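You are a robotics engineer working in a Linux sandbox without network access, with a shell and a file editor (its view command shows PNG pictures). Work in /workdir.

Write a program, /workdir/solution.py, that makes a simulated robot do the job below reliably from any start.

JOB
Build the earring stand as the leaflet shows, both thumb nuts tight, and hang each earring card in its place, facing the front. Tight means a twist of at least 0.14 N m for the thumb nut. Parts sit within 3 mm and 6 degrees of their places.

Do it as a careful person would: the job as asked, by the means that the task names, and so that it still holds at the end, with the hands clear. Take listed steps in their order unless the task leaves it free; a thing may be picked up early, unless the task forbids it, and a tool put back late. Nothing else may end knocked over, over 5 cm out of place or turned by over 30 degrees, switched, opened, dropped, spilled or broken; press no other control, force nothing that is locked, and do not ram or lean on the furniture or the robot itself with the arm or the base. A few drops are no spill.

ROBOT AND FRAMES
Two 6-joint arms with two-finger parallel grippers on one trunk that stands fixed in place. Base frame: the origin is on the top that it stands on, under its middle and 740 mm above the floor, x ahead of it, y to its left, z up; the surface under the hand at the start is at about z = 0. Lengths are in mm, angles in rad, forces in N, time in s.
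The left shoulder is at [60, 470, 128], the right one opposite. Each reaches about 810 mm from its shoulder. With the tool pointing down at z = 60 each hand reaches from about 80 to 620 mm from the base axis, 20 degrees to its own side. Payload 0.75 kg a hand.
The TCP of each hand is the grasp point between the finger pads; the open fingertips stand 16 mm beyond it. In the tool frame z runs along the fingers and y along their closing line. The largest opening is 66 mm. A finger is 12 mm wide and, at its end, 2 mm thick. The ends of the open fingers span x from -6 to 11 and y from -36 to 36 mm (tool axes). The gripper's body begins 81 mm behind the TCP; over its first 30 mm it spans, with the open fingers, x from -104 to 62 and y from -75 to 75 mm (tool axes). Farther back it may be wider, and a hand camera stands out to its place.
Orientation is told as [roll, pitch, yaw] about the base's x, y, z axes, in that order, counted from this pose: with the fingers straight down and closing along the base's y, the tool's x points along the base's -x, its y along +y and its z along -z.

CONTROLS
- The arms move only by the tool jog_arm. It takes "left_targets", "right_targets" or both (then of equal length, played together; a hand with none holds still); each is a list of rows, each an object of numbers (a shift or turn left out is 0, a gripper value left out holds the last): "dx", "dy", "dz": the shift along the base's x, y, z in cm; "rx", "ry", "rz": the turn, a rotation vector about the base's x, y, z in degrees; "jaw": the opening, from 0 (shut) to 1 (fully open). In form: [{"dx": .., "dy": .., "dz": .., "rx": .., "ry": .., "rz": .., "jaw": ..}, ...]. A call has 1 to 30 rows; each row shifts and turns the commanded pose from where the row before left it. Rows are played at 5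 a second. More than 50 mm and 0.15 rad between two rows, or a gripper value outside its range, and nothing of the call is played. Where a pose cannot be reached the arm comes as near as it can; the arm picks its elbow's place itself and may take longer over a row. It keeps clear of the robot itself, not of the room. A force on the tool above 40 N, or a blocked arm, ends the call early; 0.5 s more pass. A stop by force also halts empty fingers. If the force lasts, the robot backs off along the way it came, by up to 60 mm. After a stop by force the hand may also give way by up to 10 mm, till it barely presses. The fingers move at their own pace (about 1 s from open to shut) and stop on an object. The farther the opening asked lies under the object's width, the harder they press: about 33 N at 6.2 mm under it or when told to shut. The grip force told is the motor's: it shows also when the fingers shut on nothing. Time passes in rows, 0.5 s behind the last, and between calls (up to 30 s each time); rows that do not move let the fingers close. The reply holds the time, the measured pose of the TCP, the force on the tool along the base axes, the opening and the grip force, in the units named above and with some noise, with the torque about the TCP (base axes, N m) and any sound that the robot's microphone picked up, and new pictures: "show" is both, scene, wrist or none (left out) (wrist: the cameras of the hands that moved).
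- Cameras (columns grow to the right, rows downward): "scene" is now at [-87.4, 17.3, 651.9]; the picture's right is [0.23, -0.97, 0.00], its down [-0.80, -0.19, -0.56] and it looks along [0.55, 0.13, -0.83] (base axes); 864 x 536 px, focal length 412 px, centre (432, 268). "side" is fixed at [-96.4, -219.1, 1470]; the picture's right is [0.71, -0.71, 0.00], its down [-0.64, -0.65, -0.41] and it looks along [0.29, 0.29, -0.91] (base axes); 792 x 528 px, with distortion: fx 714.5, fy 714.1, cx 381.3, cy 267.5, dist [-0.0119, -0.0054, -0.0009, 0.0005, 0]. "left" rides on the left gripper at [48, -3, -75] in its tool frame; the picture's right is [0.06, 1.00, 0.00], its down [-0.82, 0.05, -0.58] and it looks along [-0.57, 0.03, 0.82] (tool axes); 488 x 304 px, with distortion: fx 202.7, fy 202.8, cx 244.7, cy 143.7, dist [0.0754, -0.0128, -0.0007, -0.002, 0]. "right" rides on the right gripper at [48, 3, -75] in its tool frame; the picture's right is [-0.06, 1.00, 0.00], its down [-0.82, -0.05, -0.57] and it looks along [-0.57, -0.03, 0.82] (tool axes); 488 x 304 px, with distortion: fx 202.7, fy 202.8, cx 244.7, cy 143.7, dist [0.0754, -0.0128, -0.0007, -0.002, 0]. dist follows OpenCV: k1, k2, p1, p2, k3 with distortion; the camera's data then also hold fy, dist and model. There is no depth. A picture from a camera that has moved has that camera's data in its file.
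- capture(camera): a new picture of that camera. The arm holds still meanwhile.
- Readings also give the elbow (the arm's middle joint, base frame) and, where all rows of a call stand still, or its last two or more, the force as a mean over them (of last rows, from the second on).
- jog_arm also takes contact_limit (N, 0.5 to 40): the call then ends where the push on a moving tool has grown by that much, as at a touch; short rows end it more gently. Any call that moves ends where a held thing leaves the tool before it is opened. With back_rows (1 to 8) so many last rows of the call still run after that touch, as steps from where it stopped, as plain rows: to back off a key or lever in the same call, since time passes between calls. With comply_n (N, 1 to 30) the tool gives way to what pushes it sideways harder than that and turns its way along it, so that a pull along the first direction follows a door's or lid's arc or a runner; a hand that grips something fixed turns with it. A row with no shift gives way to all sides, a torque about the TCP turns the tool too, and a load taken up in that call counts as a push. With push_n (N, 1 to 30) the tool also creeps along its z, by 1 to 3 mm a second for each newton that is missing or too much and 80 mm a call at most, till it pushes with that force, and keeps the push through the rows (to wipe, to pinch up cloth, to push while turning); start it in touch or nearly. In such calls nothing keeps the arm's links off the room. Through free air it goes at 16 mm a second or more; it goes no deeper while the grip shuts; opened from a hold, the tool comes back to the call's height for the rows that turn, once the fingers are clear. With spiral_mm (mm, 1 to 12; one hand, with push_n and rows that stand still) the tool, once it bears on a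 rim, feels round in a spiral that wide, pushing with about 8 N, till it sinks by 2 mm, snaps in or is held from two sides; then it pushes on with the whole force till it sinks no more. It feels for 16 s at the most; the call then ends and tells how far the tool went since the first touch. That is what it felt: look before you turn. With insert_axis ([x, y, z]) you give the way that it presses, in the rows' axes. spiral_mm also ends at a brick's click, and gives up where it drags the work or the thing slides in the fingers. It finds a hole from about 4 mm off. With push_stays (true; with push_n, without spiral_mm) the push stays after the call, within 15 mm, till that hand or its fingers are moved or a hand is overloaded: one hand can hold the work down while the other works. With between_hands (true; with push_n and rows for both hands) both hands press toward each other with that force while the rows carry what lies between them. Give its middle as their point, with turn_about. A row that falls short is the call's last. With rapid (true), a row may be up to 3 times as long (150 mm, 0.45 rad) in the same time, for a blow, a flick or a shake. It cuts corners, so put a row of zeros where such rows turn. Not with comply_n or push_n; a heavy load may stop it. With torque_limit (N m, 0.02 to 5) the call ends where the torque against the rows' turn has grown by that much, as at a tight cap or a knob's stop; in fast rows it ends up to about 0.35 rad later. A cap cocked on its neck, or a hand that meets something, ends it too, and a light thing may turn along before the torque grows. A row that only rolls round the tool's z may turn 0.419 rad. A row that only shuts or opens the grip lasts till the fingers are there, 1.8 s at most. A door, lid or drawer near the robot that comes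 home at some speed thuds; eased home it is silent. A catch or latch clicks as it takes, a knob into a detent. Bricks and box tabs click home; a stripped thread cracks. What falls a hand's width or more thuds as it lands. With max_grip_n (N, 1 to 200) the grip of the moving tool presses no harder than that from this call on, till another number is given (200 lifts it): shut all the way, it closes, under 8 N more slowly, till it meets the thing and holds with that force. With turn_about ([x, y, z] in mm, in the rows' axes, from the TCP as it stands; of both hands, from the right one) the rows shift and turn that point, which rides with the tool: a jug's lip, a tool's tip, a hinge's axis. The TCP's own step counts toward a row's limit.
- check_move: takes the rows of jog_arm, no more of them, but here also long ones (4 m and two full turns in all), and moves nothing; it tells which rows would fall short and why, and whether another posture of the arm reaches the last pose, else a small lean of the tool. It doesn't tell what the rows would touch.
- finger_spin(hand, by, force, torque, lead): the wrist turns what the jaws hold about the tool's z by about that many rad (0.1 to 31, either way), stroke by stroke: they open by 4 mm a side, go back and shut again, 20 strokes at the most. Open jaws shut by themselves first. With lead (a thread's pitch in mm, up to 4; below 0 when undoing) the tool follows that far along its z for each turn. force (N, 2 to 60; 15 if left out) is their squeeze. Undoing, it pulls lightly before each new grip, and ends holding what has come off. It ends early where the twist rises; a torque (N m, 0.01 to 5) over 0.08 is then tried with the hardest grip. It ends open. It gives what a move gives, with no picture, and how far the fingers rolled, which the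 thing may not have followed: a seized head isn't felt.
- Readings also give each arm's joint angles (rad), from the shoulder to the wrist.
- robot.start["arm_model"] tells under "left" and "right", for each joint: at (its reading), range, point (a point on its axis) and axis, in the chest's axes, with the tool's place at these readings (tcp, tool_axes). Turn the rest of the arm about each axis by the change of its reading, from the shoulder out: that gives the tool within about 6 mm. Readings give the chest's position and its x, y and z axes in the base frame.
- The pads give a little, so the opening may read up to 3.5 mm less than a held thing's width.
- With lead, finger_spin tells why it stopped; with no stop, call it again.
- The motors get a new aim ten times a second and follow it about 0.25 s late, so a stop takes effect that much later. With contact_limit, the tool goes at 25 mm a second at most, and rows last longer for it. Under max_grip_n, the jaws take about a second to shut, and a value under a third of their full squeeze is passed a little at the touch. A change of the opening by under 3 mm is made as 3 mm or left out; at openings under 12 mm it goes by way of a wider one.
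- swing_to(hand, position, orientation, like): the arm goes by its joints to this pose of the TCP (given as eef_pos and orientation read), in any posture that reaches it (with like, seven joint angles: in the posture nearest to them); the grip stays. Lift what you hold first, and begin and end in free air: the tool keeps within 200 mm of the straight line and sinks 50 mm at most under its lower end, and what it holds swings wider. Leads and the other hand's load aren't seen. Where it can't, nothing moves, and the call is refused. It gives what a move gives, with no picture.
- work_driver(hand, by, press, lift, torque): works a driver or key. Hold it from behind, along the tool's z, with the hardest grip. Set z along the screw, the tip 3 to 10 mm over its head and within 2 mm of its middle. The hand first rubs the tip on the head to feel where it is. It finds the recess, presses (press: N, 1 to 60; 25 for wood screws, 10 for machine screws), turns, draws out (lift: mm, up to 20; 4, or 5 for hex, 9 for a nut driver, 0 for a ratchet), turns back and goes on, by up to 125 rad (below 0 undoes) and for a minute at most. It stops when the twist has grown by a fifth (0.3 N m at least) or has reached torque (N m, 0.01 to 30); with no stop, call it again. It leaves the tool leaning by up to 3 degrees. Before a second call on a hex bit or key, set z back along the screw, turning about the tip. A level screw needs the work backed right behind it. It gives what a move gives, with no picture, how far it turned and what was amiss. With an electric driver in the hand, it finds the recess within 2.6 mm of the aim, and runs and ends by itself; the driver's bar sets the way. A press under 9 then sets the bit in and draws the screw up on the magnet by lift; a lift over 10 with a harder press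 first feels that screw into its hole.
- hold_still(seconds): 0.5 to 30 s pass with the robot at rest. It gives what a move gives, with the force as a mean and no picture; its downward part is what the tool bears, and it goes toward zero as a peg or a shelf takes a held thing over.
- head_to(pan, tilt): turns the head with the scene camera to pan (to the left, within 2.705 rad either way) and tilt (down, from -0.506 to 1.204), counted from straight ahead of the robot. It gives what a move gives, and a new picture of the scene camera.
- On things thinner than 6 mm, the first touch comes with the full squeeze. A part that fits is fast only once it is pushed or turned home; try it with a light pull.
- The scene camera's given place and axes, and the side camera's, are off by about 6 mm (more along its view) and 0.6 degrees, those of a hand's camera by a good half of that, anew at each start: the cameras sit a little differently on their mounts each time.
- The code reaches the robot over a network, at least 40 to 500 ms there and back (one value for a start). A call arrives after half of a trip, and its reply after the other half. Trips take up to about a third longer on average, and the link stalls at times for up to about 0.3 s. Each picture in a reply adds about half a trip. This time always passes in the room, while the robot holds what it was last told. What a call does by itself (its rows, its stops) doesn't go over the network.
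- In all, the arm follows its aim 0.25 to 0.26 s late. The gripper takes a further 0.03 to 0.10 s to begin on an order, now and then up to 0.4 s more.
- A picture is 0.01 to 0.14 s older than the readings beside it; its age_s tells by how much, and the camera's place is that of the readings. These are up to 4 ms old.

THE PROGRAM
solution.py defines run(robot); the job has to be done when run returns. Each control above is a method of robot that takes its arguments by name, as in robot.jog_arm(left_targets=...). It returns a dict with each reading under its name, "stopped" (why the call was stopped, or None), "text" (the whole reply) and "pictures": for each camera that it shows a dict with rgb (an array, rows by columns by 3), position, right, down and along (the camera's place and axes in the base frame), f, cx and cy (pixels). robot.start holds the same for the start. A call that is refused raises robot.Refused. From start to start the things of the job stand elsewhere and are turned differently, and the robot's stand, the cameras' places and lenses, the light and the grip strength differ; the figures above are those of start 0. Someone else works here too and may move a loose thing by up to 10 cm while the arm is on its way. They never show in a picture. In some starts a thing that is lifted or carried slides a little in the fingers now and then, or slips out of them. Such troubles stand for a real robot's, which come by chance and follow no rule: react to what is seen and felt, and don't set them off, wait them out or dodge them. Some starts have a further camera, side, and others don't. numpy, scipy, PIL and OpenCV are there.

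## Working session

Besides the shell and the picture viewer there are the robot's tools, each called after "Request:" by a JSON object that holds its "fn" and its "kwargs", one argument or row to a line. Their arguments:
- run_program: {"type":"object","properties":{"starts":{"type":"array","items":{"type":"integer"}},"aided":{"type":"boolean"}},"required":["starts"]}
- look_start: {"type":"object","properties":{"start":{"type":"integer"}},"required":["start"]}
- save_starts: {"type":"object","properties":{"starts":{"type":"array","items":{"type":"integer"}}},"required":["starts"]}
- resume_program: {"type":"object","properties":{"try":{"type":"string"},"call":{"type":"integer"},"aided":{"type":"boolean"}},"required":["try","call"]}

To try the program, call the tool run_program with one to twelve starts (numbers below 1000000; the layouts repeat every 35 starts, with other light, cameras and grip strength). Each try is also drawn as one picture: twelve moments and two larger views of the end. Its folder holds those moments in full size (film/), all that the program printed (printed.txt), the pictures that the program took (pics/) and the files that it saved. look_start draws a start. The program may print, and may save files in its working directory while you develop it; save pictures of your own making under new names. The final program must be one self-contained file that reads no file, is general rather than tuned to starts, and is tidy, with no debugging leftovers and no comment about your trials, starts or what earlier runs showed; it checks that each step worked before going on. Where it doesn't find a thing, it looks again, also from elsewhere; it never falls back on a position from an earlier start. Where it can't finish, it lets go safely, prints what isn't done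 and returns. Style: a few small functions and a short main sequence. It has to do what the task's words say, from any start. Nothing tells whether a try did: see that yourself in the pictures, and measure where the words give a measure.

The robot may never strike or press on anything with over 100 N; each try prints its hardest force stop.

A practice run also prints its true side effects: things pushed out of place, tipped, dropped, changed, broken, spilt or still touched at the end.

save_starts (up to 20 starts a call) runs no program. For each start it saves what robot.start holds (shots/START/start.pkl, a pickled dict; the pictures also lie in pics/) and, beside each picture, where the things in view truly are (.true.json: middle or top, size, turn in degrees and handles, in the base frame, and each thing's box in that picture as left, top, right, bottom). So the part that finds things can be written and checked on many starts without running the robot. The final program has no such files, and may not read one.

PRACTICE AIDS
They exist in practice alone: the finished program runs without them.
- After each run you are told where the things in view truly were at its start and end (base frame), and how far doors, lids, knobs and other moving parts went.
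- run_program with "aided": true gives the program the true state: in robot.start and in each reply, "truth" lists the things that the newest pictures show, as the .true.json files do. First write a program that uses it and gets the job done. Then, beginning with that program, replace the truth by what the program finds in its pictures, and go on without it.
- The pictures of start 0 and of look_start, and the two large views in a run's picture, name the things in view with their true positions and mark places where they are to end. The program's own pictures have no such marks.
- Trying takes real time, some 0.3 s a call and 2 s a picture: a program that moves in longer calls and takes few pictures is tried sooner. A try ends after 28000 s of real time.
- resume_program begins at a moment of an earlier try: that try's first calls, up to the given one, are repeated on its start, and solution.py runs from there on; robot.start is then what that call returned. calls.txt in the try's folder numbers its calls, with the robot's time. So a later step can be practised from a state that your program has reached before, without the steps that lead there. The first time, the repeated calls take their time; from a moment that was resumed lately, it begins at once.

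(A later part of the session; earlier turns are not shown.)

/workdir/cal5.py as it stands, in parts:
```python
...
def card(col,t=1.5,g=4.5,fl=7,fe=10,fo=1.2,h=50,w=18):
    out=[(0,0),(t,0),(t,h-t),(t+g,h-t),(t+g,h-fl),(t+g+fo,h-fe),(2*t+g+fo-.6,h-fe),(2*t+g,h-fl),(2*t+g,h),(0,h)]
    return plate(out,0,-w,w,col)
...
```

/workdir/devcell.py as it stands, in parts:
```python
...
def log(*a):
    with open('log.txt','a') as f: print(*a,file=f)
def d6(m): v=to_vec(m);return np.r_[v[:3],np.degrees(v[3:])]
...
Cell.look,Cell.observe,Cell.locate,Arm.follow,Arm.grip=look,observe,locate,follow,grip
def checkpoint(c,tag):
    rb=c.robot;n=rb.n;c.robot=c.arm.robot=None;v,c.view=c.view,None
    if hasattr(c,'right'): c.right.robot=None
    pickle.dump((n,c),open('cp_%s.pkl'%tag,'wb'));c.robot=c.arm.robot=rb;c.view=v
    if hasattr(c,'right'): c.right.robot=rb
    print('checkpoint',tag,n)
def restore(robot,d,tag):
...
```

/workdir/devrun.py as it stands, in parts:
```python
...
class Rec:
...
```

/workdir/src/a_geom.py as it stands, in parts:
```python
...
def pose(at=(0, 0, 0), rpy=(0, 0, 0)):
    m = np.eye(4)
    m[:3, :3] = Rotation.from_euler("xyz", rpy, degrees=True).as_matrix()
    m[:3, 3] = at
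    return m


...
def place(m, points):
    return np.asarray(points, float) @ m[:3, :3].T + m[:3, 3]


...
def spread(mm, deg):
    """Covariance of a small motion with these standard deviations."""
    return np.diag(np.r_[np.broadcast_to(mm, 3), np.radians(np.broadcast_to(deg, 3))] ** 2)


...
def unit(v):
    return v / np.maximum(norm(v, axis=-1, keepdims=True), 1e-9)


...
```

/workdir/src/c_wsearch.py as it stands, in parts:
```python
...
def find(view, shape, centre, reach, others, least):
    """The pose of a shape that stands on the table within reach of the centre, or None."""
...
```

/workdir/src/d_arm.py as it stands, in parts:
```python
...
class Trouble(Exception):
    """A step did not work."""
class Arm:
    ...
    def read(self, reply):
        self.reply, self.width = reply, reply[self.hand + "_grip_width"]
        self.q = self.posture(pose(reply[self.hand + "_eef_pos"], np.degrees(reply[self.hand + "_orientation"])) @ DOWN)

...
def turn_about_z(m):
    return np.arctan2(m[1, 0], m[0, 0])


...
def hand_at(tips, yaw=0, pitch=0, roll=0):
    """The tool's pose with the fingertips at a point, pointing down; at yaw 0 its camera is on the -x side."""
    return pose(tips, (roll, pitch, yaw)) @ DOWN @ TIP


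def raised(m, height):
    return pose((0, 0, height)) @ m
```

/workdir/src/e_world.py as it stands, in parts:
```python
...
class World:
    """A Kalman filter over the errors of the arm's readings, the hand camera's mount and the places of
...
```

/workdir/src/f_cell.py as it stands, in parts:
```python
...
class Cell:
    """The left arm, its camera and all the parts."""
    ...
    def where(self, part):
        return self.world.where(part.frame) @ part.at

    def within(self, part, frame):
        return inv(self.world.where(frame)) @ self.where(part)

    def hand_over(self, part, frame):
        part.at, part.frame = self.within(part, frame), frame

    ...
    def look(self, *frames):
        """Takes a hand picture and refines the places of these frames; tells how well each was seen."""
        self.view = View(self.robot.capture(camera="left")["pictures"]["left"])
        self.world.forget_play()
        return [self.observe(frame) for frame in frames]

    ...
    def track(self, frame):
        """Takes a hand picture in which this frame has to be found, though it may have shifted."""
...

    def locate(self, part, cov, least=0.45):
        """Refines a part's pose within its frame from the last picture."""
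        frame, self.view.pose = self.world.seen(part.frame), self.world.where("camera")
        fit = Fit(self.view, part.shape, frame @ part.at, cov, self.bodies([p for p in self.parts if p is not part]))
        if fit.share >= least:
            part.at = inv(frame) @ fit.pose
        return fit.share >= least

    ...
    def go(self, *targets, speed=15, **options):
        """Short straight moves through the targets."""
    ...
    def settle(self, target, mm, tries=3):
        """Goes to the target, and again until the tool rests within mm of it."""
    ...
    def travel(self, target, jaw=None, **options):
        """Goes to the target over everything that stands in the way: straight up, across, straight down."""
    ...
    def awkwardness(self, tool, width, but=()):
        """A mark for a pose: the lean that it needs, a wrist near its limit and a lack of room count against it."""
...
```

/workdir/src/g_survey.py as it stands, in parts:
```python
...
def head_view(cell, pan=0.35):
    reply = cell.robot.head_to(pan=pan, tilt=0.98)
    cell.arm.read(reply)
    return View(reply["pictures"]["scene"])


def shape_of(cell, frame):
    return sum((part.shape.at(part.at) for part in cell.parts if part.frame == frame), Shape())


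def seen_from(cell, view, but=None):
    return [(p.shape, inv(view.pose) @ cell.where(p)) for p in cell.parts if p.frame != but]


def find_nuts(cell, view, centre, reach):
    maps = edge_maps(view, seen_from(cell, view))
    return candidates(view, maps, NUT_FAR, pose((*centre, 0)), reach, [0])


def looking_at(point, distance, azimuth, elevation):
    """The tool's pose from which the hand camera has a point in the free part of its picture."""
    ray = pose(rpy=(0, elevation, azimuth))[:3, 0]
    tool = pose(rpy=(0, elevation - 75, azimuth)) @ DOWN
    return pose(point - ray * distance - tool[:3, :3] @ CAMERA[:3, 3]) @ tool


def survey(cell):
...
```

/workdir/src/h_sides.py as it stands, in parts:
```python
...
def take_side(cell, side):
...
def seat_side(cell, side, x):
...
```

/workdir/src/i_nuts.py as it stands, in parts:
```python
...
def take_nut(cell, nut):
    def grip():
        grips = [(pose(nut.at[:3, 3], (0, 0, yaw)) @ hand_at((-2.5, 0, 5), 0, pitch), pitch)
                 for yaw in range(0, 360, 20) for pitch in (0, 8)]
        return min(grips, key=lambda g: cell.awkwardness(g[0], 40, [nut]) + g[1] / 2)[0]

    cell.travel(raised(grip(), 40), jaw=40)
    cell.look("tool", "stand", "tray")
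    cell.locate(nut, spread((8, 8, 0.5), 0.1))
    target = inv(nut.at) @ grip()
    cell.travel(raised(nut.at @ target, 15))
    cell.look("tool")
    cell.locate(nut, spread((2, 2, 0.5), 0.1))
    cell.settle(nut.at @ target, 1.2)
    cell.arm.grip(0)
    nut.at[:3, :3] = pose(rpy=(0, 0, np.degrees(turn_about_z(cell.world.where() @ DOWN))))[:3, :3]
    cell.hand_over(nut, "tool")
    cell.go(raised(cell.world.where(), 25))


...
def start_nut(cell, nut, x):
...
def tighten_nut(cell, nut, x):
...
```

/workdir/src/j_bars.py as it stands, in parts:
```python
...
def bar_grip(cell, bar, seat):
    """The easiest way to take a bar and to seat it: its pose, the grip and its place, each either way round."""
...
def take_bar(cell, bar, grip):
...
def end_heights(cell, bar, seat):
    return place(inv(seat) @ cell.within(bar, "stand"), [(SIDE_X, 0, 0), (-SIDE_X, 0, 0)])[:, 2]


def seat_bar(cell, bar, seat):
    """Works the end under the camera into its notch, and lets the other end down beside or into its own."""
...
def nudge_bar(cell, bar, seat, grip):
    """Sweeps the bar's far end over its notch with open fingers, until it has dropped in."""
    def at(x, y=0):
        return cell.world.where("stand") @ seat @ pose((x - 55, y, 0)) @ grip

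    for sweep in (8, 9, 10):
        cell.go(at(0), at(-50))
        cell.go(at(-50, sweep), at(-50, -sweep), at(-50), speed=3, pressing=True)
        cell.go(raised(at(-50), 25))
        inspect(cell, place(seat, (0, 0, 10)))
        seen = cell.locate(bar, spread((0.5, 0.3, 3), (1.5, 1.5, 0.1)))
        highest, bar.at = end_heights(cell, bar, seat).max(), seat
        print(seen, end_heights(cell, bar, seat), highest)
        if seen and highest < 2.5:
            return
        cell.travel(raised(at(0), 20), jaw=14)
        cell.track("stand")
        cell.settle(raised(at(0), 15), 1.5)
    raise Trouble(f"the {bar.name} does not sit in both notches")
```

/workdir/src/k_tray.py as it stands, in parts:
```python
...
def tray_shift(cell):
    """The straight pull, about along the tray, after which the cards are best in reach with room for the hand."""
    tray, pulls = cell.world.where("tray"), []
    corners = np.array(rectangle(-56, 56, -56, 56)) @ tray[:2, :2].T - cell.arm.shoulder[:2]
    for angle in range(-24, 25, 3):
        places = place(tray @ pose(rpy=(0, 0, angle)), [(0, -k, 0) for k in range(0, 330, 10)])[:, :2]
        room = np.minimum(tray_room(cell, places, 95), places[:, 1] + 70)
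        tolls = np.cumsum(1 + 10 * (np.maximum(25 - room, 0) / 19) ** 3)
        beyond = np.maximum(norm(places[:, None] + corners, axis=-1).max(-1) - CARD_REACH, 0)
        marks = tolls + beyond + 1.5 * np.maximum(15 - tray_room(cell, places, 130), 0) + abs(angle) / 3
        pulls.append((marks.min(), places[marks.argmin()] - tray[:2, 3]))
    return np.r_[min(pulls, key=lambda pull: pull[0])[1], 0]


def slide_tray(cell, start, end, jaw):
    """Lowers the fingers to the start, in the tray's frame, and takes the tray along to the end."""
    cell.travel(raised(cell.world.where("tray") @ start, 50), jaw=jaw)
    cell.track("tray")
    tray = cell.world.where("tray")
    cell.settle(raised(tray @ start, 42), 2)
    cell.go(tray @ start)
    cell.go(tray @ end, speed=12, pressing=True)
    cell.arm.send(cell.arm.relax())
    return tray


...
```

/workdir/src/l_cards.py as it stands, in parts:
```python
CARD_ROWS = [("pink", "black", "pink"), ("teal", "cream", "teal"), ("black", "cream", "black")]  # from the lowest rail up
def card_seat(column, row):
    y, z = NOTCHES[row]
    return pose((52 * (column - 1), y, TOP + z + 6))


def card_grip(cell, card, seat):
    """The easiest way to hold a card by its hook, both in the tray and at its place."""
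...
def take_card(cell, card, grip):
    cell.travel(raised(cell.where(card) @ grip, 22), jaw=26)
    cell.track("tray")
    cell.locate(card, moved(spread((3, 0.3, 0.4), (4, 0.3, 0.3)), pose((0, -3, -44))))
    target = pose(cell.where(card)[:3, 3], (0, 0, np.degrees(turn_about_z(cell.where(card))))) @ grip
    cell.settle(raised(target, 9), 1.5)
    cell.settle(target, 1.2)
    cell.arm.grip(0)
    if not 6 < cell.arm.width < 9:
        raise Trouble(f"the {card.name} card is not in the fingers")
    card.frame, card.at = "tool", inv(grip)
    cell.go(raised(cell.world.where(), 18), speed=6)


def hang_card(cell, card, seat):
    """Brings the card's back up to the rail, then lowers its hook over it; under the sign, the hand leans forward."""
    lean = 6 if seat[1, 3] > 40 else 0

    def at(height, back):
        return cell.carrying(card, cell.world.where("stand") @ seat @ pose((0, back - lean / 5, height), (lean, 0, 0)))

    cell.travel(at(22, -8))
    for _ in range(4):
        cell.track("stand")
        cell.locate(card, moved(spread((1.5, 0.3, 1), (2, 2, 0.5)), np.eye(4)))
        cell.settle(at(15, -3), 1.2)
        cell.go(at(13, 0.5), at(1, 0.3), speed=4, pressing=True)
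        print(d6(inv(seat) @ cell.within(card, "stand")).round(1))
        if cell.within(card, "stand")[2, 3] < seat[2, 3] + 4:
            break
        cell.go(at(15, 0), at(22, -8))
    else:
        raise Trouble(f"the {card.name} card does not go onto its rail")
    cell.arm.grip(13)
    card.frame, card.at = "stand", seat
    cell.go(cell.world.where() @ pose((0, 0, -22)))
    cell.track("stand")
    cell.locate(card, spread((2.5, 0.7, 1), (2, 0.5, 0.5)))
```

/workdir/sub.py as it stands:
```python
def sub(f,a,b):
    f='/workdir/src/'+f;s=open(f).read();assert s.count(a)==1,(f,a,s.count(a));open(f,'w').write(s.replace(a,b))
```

```bash
cd /workdir && python - <<'E'
from sub import sub
s=open('src/k_tray.py').read()
a=s.index('def slide_tray');
s=s[:a]+'''def slide_tray(cell, start, end, jaw, shift):
    """Lowers the fingers to the start and takes the tray along to the end, both in the tray's frame."""
    cell.travel(raised(cell.world.where("tray") @ start, 50), jaw=jaw)
    cell.track("tray")
    tray = cell.world.where("tray")
    cell.settle(raised(tray @ start, 42), 2)
    cell.go(tray @ start)
    cell.go(tray @ end, speed=12, pressing=True)
    cell.world.put("tray", tray @ pose(shift), 6, 3)
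    backed = pose(-13 * tray[:3, :3] @ unit(shift)) @ cell.world.where()
    cell.go(backed, raised(backed, 45))
    middle = cell.world.where("tray")[:3, 3]
    azimuth = np.degrees(np.arctan2(*(middle - cell.arm.shoulder)[1::-1]))
    views = [looking_at(middle, 230, azimuth + aside, 65) for aside in (0, 30, -30)]
    cell.travel(min(views, key=lambda view: cell.awkwardness(view, 66)), jaw=66)
    cell.track("tray")


def fetch_tray(cell, trail):
    """Draws the tray into reach, with a fingertip behind the foot of its middle card; notes where it has stood."""
    on_tray = [part for part in cell.parts if part.frame == "tray"]
    for _ in range(4):
        tray, shift = cell.world.where("tray"), tray_shift(cell)
        if norm(shift) < 25:
            return
        places = [tray @ pose(share * shift) for share in np.linspace(0, 1, 6)]
        grips = [(hand_at((0, 2, 23), yaw, pitch), abs(pitch) / 4) for yaw in (0, 180) for pitch in (0, -8, 8, -16, 16)]
        grip = min(grips, key=lambda g: g[1] + max(cell.awkwardness(m @ g[0], 28, on_tray) for m in places))[0]
        trail.append(tray)
        slide_tray(cell, grip, pose(shift + (0, -19, 0)) @ grip, 28, shift)
    raise Trouble("the tray does not come nearer")


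def return_tray(cell, home):
    """Pushes the tray back by its near edge; the hand leans away from the mast at first."""
    for _ in range(4):
        shift = (inv(cell.world.where("tray")) @ home)[:3, 3]
        if shift[1] < 25:
            return
        slant = np.clip(shift[0] / shift[1], -0.45, 0.45)
        shift[0] = slant * shift[1]
        slide_tray(cell, hand_at((-80 * slant, -100, 10), 90, 12), hand_at(shift + (-80 * slant, -86, 10), 90, -8),
                   66, shift)
    raise Trouble("the tray does not go back")


'''
s=s.replace('''        pulls.append((marks.min(), places[marks.argmin()] - tray[:2, 3]))
    return np.r_[min(pulls, key=lambda pull: pull[0])[1], 0]''','''        pulls.append((marks.min(), places[marks.argmin()]))
    return place(inv(tray), (*min(pulls, key=lambda pull: pull[0])[1], 0))''')
open('src/k_tray.py','w').write(s)

sub('f_cell.py','''    def locate(self, part, cov, least=0.45):''','''    def seize(self, part, width):
        """Shuts the fingers on a part that is this thick."""
        opened = self.arm.width
        self.arm.grip(0)
        if abs(self.arm.width - width) > 1.5:
            self.arm.grip(opened)
            raise Trouble(f"the {part.name} is not between the fingers")
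        self.hand_over(part, "tool")

    def locate(self, part, cov, least=0.45):''')
sub('h_sides.py','''    cell.arm.grip(0)
    cell.hand_over(side, "tool")
''','''    cell.seize(side, 5.2)
''')
sub('i_nuts.py','''    cell.arm.grip(0)
    nut.at[:3, :3] = pose(rpy=(0, 0, np.degrees(turn_about_z(cell.world.where() @ DOWN))))[:3, :3]
    cell.hand_over(nut, "tool")
''','''    nut.at[:3, :3] = pose(rpy=(0, 0, np.degrees(turn_about_z(cell.world.where() @ DOWN))))[:3, :3]
    cell.seize(nut, 20.5)
''')
sub('i_nuts.py','''    cell.locate(nut, spread((8, 8, 0.5), 0.1))
''','''    if not cell.locate(nut, spread((8, 8, 0.5), 0.1)):
        raise Trouble("a nut is not where it was")
''')
sub('i_nuts.py','''    cell.locate(nut, spread((2, 2, 0.5), 0.1))
''','''    if not cell.locate(nut, spread((2, 2, 0.5), 0.1)):
        raise Trouble("a nut is not where it was")
''')
sub('j_bars.py','''    cell.arm.grip(0)
    cell.hand_over(bar, "tool")
''','''    cell.seize(bar, 2.3)
''')
sub('j_bars.py','''        print(seen, end_heights(cell, bar, seat), highest)
''','')
sub('l_cards.py','''    cell.arm.grip(0)
    if not 6 < cell.arm.width < 9:
        raise Trouble(f"the {card.name} card is not in the fingers")
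    card.frame, card.at = "tool", inv(grip)
''','''    cell.seize(card, 7.3)
    card.at = inv(grip)
''')
sub('l_cards.py','''        print(d6(inv(seat) @ cell.within(card, "stand")).round(1))
''','')
E
cat > src/m_main.py <<'E'
# ---------------------------------------------------------------- the job

def named(cell, name):
    return [part for part in cell.parts if part.name == name]


def fit_side(cell, side, x):
    if side.frame == "rack":
        take_side(cell, side)
    seat_side(cell, side, x)


def fit_nut(cell, nut, x):
    if nut.frame == "table":
        take_nut(cell, nut)
    if nut.frame == "tool":
        start_nut(cell, nut, x)
    tighten_nut(cell, nut, x)


def fit_bar(cell, bar, y, z):
    if bar.frame == "rack":
        bar.at, bar.grip, bar.seat = bar_grip(cell, bar, pose((0, y, TOP + z - 14)))
        take_bar(cell, bar, bar.grip)
    if bar.frame == "tool":
        seat_bar(cell, bar, bar.seat)
    nudge_bar(cell, bar, bar.seat, bar.grip)


def fit_card(cell, card, seat):
    if card.frame == "tray":
        take_card(cell, card, card_grip(cell, card, seat))
    if card.frame == "tool":
        hang_card(cell, card, seat)


def look_round(cell):
    """Takes the hand out of the way and finds everything anew."""
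    cell.go(raised(cell.world.where(), 30))
    cell.travel(pose((200, 640, 270)) @ DOWN)
    view = head_view(cell)
    for frame in World.FLAT:
        m = find(view, shape_of(cell, frame), cell.world.where(frame)[:2, 3], 130, seen_from(cell, view, frame), 1.0)
        print(frame, m is not None and d6(inv(cell.world.where(frame)) @ m).round())
        if m is not None:
            cell.world.put(frame, m, 8, 1.5)
    loose = [nut for nut in named(cell, "nut") if nut.frame == "table"]
    for nut in loose:
        nut.at = pose((0, 0, -100))
    for nut, m in zip(loose, find_nuts(cell, view, (300, 150), 300)):
        nut.at = m
        print("nut", m[:3, 3].round())


def attempt(cell, step, *arguments):
    for _ in range(3):
        try:
            return step(cell, *arguments)
        except Trouble as trouble:
            print(cell.robot.n, "TROUBLE", step.__name__, trouble)
            if cell.arm.width < 1 and any(part.frame == "tool" for part in cell.parts):
                head_view(cell)
                cell.look()
                raise
            look_round(cell)
    raise Trouble("gave up")


def steps(cell):
    survey(cell)
    for side, x in zip(named(cell, "side"), (SIDE_X, -SIDE_X)):
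        yield fit_side, side, x
    for nut, x in zip(named(cell, "nut"), (SIDE_X, -SIDE_X)):
        yield fit_nut, nut, x
    for bar, (y, z) in zip(named(cell, "rail") + named(cell, "sign"), NOTCHES):
        yield fit_bar, bar, y, z
    trail = []
    yield fetch_tray, trail
    for row in (2, 1, 0):
        for column, colour in enumerate(CARD_ROWS[row]):
            yield fit_card, next(card for card in named(cell, colour) if card.frame == "tray"), card_seat(column, row)
    for home in trail[::-1]:
        yield return_tray, home
    yield inspect, (0, 14, 100), 200
E
cat >> devcell.py <<'E'
def watch(rb):
    "logs true jumps of things between pictures (aided runs)"
    put=rb.put;last={}
    def put2(name,kw,r):
        put(name,kw,r)
        for t in r.get('truth') or []:
            if t['name']=='earring stand base':
                p=np.r_[t['centre'][:2],t['yaw']]
                if 'p' in last and norm(p-last['p'])>3: log(rb.n,'TRUE base moved',(p-last['p']).round())
                last['p']=p
    rb.put=put2;return rb
def main(robot,start=None):
    import itertools
    dev.print=lambda *a:(log(*a),print(*a) if 'TROUBLE' in a else 0);dev.d6=d6
    c=Cell(watch(Rec(robot)));k=0
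    try:
        for step in steps(c):
            log(c.robot.n,'STEP',k,step[0].__name__);checkpoint(c,k,quiet=True);attempt(c,*step);k+=1
    except Trouble as e: print('FAILED',k,e)
E
sed -i "s/^def checkpoint(c,tag):/def checkpoint(c,tag,quiet=False):/; s/^    print('checkpoint',tag,n)/    if not quiet: print('checkpoint',tag,n)/" devcell.py
cat > solution.py <<'E'
import sys; sys.path.insert(0,'/workdir')
from devcell import main as run
E
python -c "import solution"
```

```text
(no output)
```

Request:
{"fn": "run_program", "kwargs": {
  "starts": [1,2,5,13],
  "aided": true
}}

```text
start 1: the program crashed; ended at 96 s after 45 calls; force stops 0; side effects: none; picture: runs/026_start1/film.png
truly, at the start (base frame, mm): earring stand base middle [415.0, 194.0, 18.0], turned -87.0 degrees; stepped side middle [405.0, 494.0, 84.0], turned -88.0 degrees; stepped side middle [406.0, 454.0, 84.0], turned -88.0 degrees; card rail middle [403.0, 340.0, 32.0], turned 2.0 degrees; card rail middle [402.0, 366.0, 32.0], turned 2.0 degrees; card rail middle [401.0, 392.0, 32.0], turned 2.0 degrees; stall sign middle [400.0, 418.0, 45.0], turned 2.0 degrees; earring card middle [418.0, -23.0, 31.0], turned -81.0 degrees; earring card middle [354.0, 23.0, 31.0], turned -81.0 degrees; earring card middle [482.0, -70.0, 31.0], turned -81.0 degrees; earring card middle [371.0, -87.0, 31.0], turned -81.0 degrees; earring card middle [409.0, 32.0, 31.0], turned -81.0 degrees; earring card middle [473.0, -15.0, 31.0], turned -81.0 degrees; earring card middle [426.0, -79.0, 31.0], turned -81.0 degrees; earring card middle [362.0, -32.0, 31.0], turned -81.0 degrees; earring card middle [465.0, 40.0, 31.0], turned -81.0 degrees
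truly, at the end (base frame, mm): earring stand base middle [415.0, 194.0, 18.0], turned -87.0 degrees; stepped side middle [413.0, 279.0, 84.0], turned -87.0 degrees; stepped side middle [421.0, 110.0, 84.0], turned -87.0 degrees; card rail middle [403.0, 340.0, 32.0], turned 2.0 degrees; card rail middle [401.0, 366.0, 32.0], turned 2.0 degrees; card rail middle [400.0, 392.0, 32.0], turned 2.0 degrees; stall sign middle [399.0, 418.0, 45.0], turned 2.0 degrees; earring card middle [418.0, -23.0, 31.0], turned -81.0 degrees; earring card middle [354.0, 23.0, 31.0], turned -81.0 degrees; earring card middle [482.0, -70.0, 31.0], turned -81.0 degrees; earring card middle [371.0, -87.0, 31.0], turned -81.0 degrees; earring card middle [409.0, 32.0, 31.0], turned -81.0 degrees; earring card middle [473.0, -15.0, 31.0], turned -81.0 degrees; earring card middle [426.0, -79.0, 31.0], turned -81.0 degrees; earring card middle [362.0, -32.0, 31.0], turned -81.0 degrees; earring card middle [465.0, 40.0, 31.0], turned -81.0 degrees
42 TROUBLE fit_nut a nut is not where it was
Traceback (most recent call last):
  File "/workdir/src/m_main.py", line 58, in attempt
    return step(cell, *arguments)
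  File "/workdir/src/m_main.py", line 15, in fit_nut
    take_nut(cell, nut)
    ~~~~~~~~^^^^^^^^^^^
  File "/workdir/src/i_nuts.py", line 15, in take_nut
    raise Trouble("a nut is not where it was")
dev.Trouble: a nut is not where it was

During handling of the above exception, another exception occurred:

Traceback (most recent call last):
  File "/workdir/devcell.py", line 91, in main
    log(c.robot.n,'STEP',k,step[0].__name__);checkpoint(c,k,quiet=True);attempt(c,*step);k+=1
                                                                        ~~~~~~~^^^^^^^^^
  File "/workdir/src/m_main.py", line 65, in attempt
    look_round(cell)
    ~~~~~~~~~~^^^^^^
  File "/workdir/src/m_main.py", line 44, in look_round
    print(frame, m is not None and d6(inv(cell.world.where(frame)) @ m).round())
    ~~~~~^^^^^^^^^^^^^^^^^^^^^^^^^^^^^^^^^^^^^^^^^^^^^^^^^^^^^^^^^^^^^^^^^^^^^^^
  File "/workdir/devcell.py", line 87, in <lambda>
    dev.print=lambda *a:(log(*a),print(*a) if 'TROUBLE' in a else 0);dev.d6=d6
                                              ^^^^^^^^^^^^^^
ValueError: The truth value of an array with more than one element is ambiguous. Use a.any() or a.all()

start 2: the program ran to its end; ended at 798 s after 394 calls; force stops 0; side effects: none; picture: runs/026_start2/film.png
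truly, at the start (base frame, mm): earring stand base middle [225.0, 195.0, 18.0], turned -177.0 degrees; stepped side middle [381.0, 511.0, 84.0], turned -94.0 degrees; stepped side middle [379.0, 471.0, 84.0], turned -94.0 degrees; card rail middle [364.0, 358.0, 32.0], turned -4.0 degrees; card rail middle [365.0, 384.0, 32.0], turned -4.0 degrees; card rail middle [367.0, 410.0, 32.0], turned -4.0 degrees; stall sign middle [369.0, 435.0, 45.0], turned -4.0 degrees; earring card middle [436.0, 23.0, 31.0], turned -92.0 degrees; earring card middle [381.0, 80.0, 31.0], turned -92.0 degrees; earring card middle [490.0, -35.0, 31.0], turned -92.0 degrees; earring card middle [378.0, -32.0, 31.0], turned -92.0 degrees; earring card middle [437.0, 79.0, 31.0], turned -92.0 degrees; earring card middle [492.0, 21.0, 31.0], turned -92.0 degrees; earring card middle [434.0, -33.0, 31.0], turned -92.0 degrees; earring card middle [380.0, 24.0, 31.0], turned -92.0 degrees; earring card middle [493.0, 77.0, 31.0], turned -92.0 degrees
truly, at the end (base frame, mm): earring stand base middle [229.0, 204.0, 18.0], turned 179.0 degrees; stepped side middle [314.0, 201.0, 84.0], turned 179.0 degrees; stepped side middle [144.0, 203.0, 84.0], turned 179.0 degrees; card rail middle [229.0, 228.0, 74.0], turned -1.0 degrees; card rail middle [314.0, 320.0, 2.0], turned 1.0 degrees; card rail middle [367.0, 409.0, 32.0], turned -3.0 degrees; stall sign middle [368.0, 435.0, 45.0], turned -3.0 degrees; earring card middle [436.0, 23.0, 31.0], turned -92.0 degrees; earring card middle [381.0, 80.0, 31.0], turned -92.0 degrees; earring card middle [490.0, -35.0, 31.0], turned -92.0 degrees; earring card middle [378.0, -32.0, 31.0], turned -92.0 degrees; earring card middle [437.0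, 79.0, 31.0], turned -92.0 degrees; earring card middle [492.0, 21.0, 31.0], turned -92.0 degrees; earring card middle [434.0, -33.0, 31.0], turned -92.0 degrees; earring card middle [380.0, 24.0, 31.0], turned -92.0 degrees; earring card middle [493.0, 77.0, 31.0], turned -92.0 degrees
392 TROUBLE fit_bar a move was cut short: stopped in row 6 (left hand): the held thing left the tool; the commanded pose is now the measured one
FAILED 5 a move was cut short: stopped in row 6 (left hand): the held thing left the tool; the commanded pose is now the measured one

start 5: the program crashed; ended at 109 s after 44 calls; force stops 0; side effects: none; picture: runs/026_start5/film.png
truly, at the start (base frame, mm): earring stand base middle [319.0, 207.0, 18.0], turned -3.0 degrees; stepped side middle [367.0, 522.0, 84.0], turned -92.0 degrees; stepped side middle [366.0, 482.0, 84.0], turned -92.0 degrees; card rail middle [353.0, 369.0, 32.0], turned -2.0 degrees; card rail middle [354.0, 395.0, 32.0], turned -2.0 degrees; card rail middle [355.0, 421.0, 32.0], turned -2.0 degrees; stall sign middle [356.0, 446.0, 45.0], turned -2.0 degrees; earring card middle [418.0, -41.0, 31.0], turned -87.0 degrees; earring card middle [359.0, 12.0, 31.0], turned -87.0 degrees; earring card middle [476.0, -94.0, 31.0], turned -87.0 degrees; earring card middle [365.0, -100.0, 31.0], turned -87.0 degrees; earring card middle [415.0, 15.0, 31.0], turned -87.0 degrees; earring card middle [474.0, -38.0, 31.0], turned -87.0 degrees; earring card middle [420.0, -97.0, 31.0], turned -87.0 degrees; earring card middle [362.0, -44.0, 31.0], turned -87.0 degrees; earring card middle [471.0, 18.0, 31.0], turned -87.0 degrees
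truly, at the end (base frame, mm): earring stand base middle [319.0, 207.0, 18.0], turned -3.0 degrees; stepped side middle [235.0, 212.0, 84.0], turned -3.0 degrees; stepped side middle [405.0, 205.0, 84.0], turned -3.0 degrees; card rail middle [353.0, 369.0, 32.0], turned -2.0 degrees; card rail middle [354.0, 394.0, 32.0], turned -2.0 degrees; card rail middle [355.0, 420.0, 32.0], turned -2.0 degrees; stall sign middle [356.0, 446.0, 45.0], turned -2.0 degrees; earring card middle [418.0, -41.0, 31.0], turned -87.0 degrees; earring card middle [359.0, 12.0, 31.0], turned -87.0 degrees; earring card middle [476.0, -94.0, 31.0], turned -87.0 degrees; earring card middle [365.0, -100.0, 31.0], turned -87.0 degrees; earring card middle [415.0, 15.0, 31.0], turned -87.0 degrees; earring card middle [474.0, -38.0, 31.0], turned -87.0 degrees; earring card middle [420.0, -97.0, 31.0], turned -87.0 degrees; earring card middle [362.0, -44.0, 31.0], turned -87.0 degrees; earring card middle [471.0, 18.0, 31.0], turned -87.0 degrees
40 TROUBLE fit_nut a nut is not where it was
Traceback (most recent call last):
  File "/workdir/src/m_main.py", line 58, in attempt
    return step(cell, *arguments)
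  File "/workdir/src/m_main.py", line 15, in fit_nut
    take_nut(cell, nut)
    ~~~~~~~~^^^^^^^^^^^
  File "/workdir/src/i_nuts.py", line 15, in take_nut
    raise Trouble("a nut is not where it was")
dev.Trouble: a nut is not where it was

During handling of the above exception, another exception occurred:

Traceback (most recent call last):
  File "/workdir/devcell.py", line 91, in main
    log(c.robot.n,'STEP',k,step[0].__name__);checkpoint(c,k,quiet=True);attempt(c,*step);k+=1
                                                                        ~~~~~~~^^^^^^^^^
  File "/workdir/src/m_main.py", line 65, in attempt
    look_round(cell)
    ~~~~~~~~~~^^^^^^
  File "/workdir/src/m_main.py", line 44, in look_round
    print(frame, m is not None and d6(inv(cell.world.where(frame)) @ m).round())
    ~~~~~^^^^^^^^^^^^^^^^^^^^^^^^^^^^^^^^^^^^^^^^^^^^^^^^^^^^^^^^^^^^^^^^^^^^^^^
  File "/workdir/devcell.py", line 87, in <lambda>
    dev.print=lambda *a:(log(*a),print(*a) if 'TROUBLE' in a else 0);dev.d6=d6
                                              ^^^^^^^^^^^^^^
ValueError: The truth value of an array with more than one element is ambiguous. Use a.any() or a.all()

start 13: the program crashed; ended at 321 s after 149 calls; force stops 0; side effects: none; picture: runs/026_start13/film.png
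truly, at the start (base frame, mm): earring stand base middle [190.0, 166.0, 18.0], turned 101.0 degrees; stepped side middle [380.0, 512.0, 84.0], turned -81.0 degrees; stepped side middle [386.0, 472.0, 84.0], turned -81.0 degrees; card rail middle [395.0, 358.0, 32.0], turned 9.0 degrees; card rail middle [391.0, 384.0, 32.0], turned 9.0 degrees; card rail middle [387.0, 410.0, 32.0], turned 9.0 degrees; stall sign middle [383.0, 435.0, 45.0], turned 9.0 degrees; earring card middle [414.0, 57.0, 31.0], turned -101.0 degrees; earring card middle [370.0, 123.0, 31.0], turned -101.0 degrees; earring card middle [458.0, -9.0, 31.0], turned -101.0 degrees; earring card middle [348.0, 13.0, 31.0], turned -101.0 degrees; earring card middle [425.0, 112.0, 31.0], turned -101.0 degrees; earring card middle [469.0, 46.0, 31.0], turned -101.0 degrees; earring card middle [403.0, 2.0, 31.0], turned -101.0 degrees; earring card middle [359.0, 68.0, 31.0], turned -101.0 degrees; earring card middle [480.0, 101.0, 31.0], turned -101.0 degrees
truly, at the end (base frame, mm): earring stand base middle [190.0, 168.0, 18.0], turned 102.0 degrees; stepped side middle [206.0, 84.0, 84.0], turned 102.0 degrees; stepped side middle [171.0, 250.0, 84.0], turned 102.0 degrees; card rail middle [395.0, 358.0, 32.0], turned 9.0 degrees; card rail middle [391.0, 384.0, 32.0], turned 9.0 degrees; card rail middle [387.0, 410.0, 32.0], turned 9.0 degrees; stall sign middle [383.0, 435.0, 45.0], turned 9.0 degrees; earring card middle [414.0, 57.0, 31.0], turned -101.0 degrees; earring card middle [370.0, 123.0, 31.0], turned -101.0 degrees; earring card middle [458.0, -9.0, 31.0], turned -101.0 degrees; earring card middle [348.0, 13.0, 31.0], turned -101.0 degrees; earring card middle [425.0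, 112.0, 31.0], turned -101.0 degrees; earring card middle [469.0, 46.0, 31.0], turned -101.0 degrees; earring card middle [403.0, 2.0, 31.0], turned -101.0 degrees; earring card middle [359.0, 68.0, 31.0], turned -101.0 degrees; earring card middle [480.0, 101.0, 31.0], turned -101.0 degrees
146 TROUBLE fit_nut a nut is not where it was
Traceback (most recent call last):
  File "/workdir/src/m_main.py", line 58, in attempt
    return step(cell, *arguments)
  File "/workdir/src/m_main.py", line 15, in fit_nut
    take_nut(cell, nut)
    ~~~~~~~~^^^^^^^^^^^
  File "/workdir/src/i_nuts.py", line 15, in take_nut
    raise Trouble("a nut is not where it was")
dev.Trouble: a nut is not where it was

During handling of the above exception, another exception occurred:

Traceback (most recent call last):
  File "/workdir/devcell.py", line 91, in main
    log(c.robot.n,'STEP',k,step[0].__name__);checkpoint(c,k,quiet=True);attempt(c,*step);k+=1
                                                                        ~~~~~~~^^^^^^^^^
  File "/workdir/src/m_main.py", line 65, in attempt
    look_round(cell)
    ~~~~~~~~~~^^^^^^
  File "/workdir/src/m_main.py", line 44, in look_round
    print(frame, m is not None and d6(inv(cell.world.where(frame)) @ m).round())
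    ~~~~~^^^^^^^^^^^^^^^^^^^^^^^^^^^^^^^^^^^^^^^^^^^^^^^^^^^^^^^^^^^^^^^^^^^^^^^
  File "/workdir/devcell.py", line 87, in <lambda>
    dev.print=lambda *a:(log(*a),print(*a) if 'TROUBLE' in a else 0);dev.d6=d6
                                              ^^^^^^^^^^^^^^
ValueError: The truth value of an array with more than one element is ambiguous. Use a.any() or a.all()
```

```bash
cd /workdir && ls src runs | head -80 && wc -l src/* && nproc
```

```text
runs:
003_start13
004_start0
005_start0
006_start0
007_start0
008_start0
009_start0
010_start0
011_start0
012_start0
013_start0
014_start0
015_start0
016_start0
017_start0
018_start0
019_start0
020_start0
021_start0
022_start0
023_start0
024_start0
025_start0
026_start1
026_start13
026_start2
026_start5

src:
a_geom.py
b_parts.py
c_view.py
c_wsearch.py
d_arm.py
e_world.py
f_cell.py
g_survey.py
h_sides.py
i_nuts.py
j_bars.py
k_tray.py
l_cards.py
m_main.py
  107 src/a_geom.py
   83 src/b_parts.py
  185 src/c_view.py
   71 src/c_wsearch.py
  170 src/d_arm.py
   77 src/e_world.py
  171 src/f_cell.py
   78 src/g_survey.py
   50 src/h_sides.py
   93 src/i_nuts.py
   91 src/j_bars.py
   71 src/k_tray.py
   59 src/l_cards.py
   84 src/m_main.py
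 1390 total
2
```

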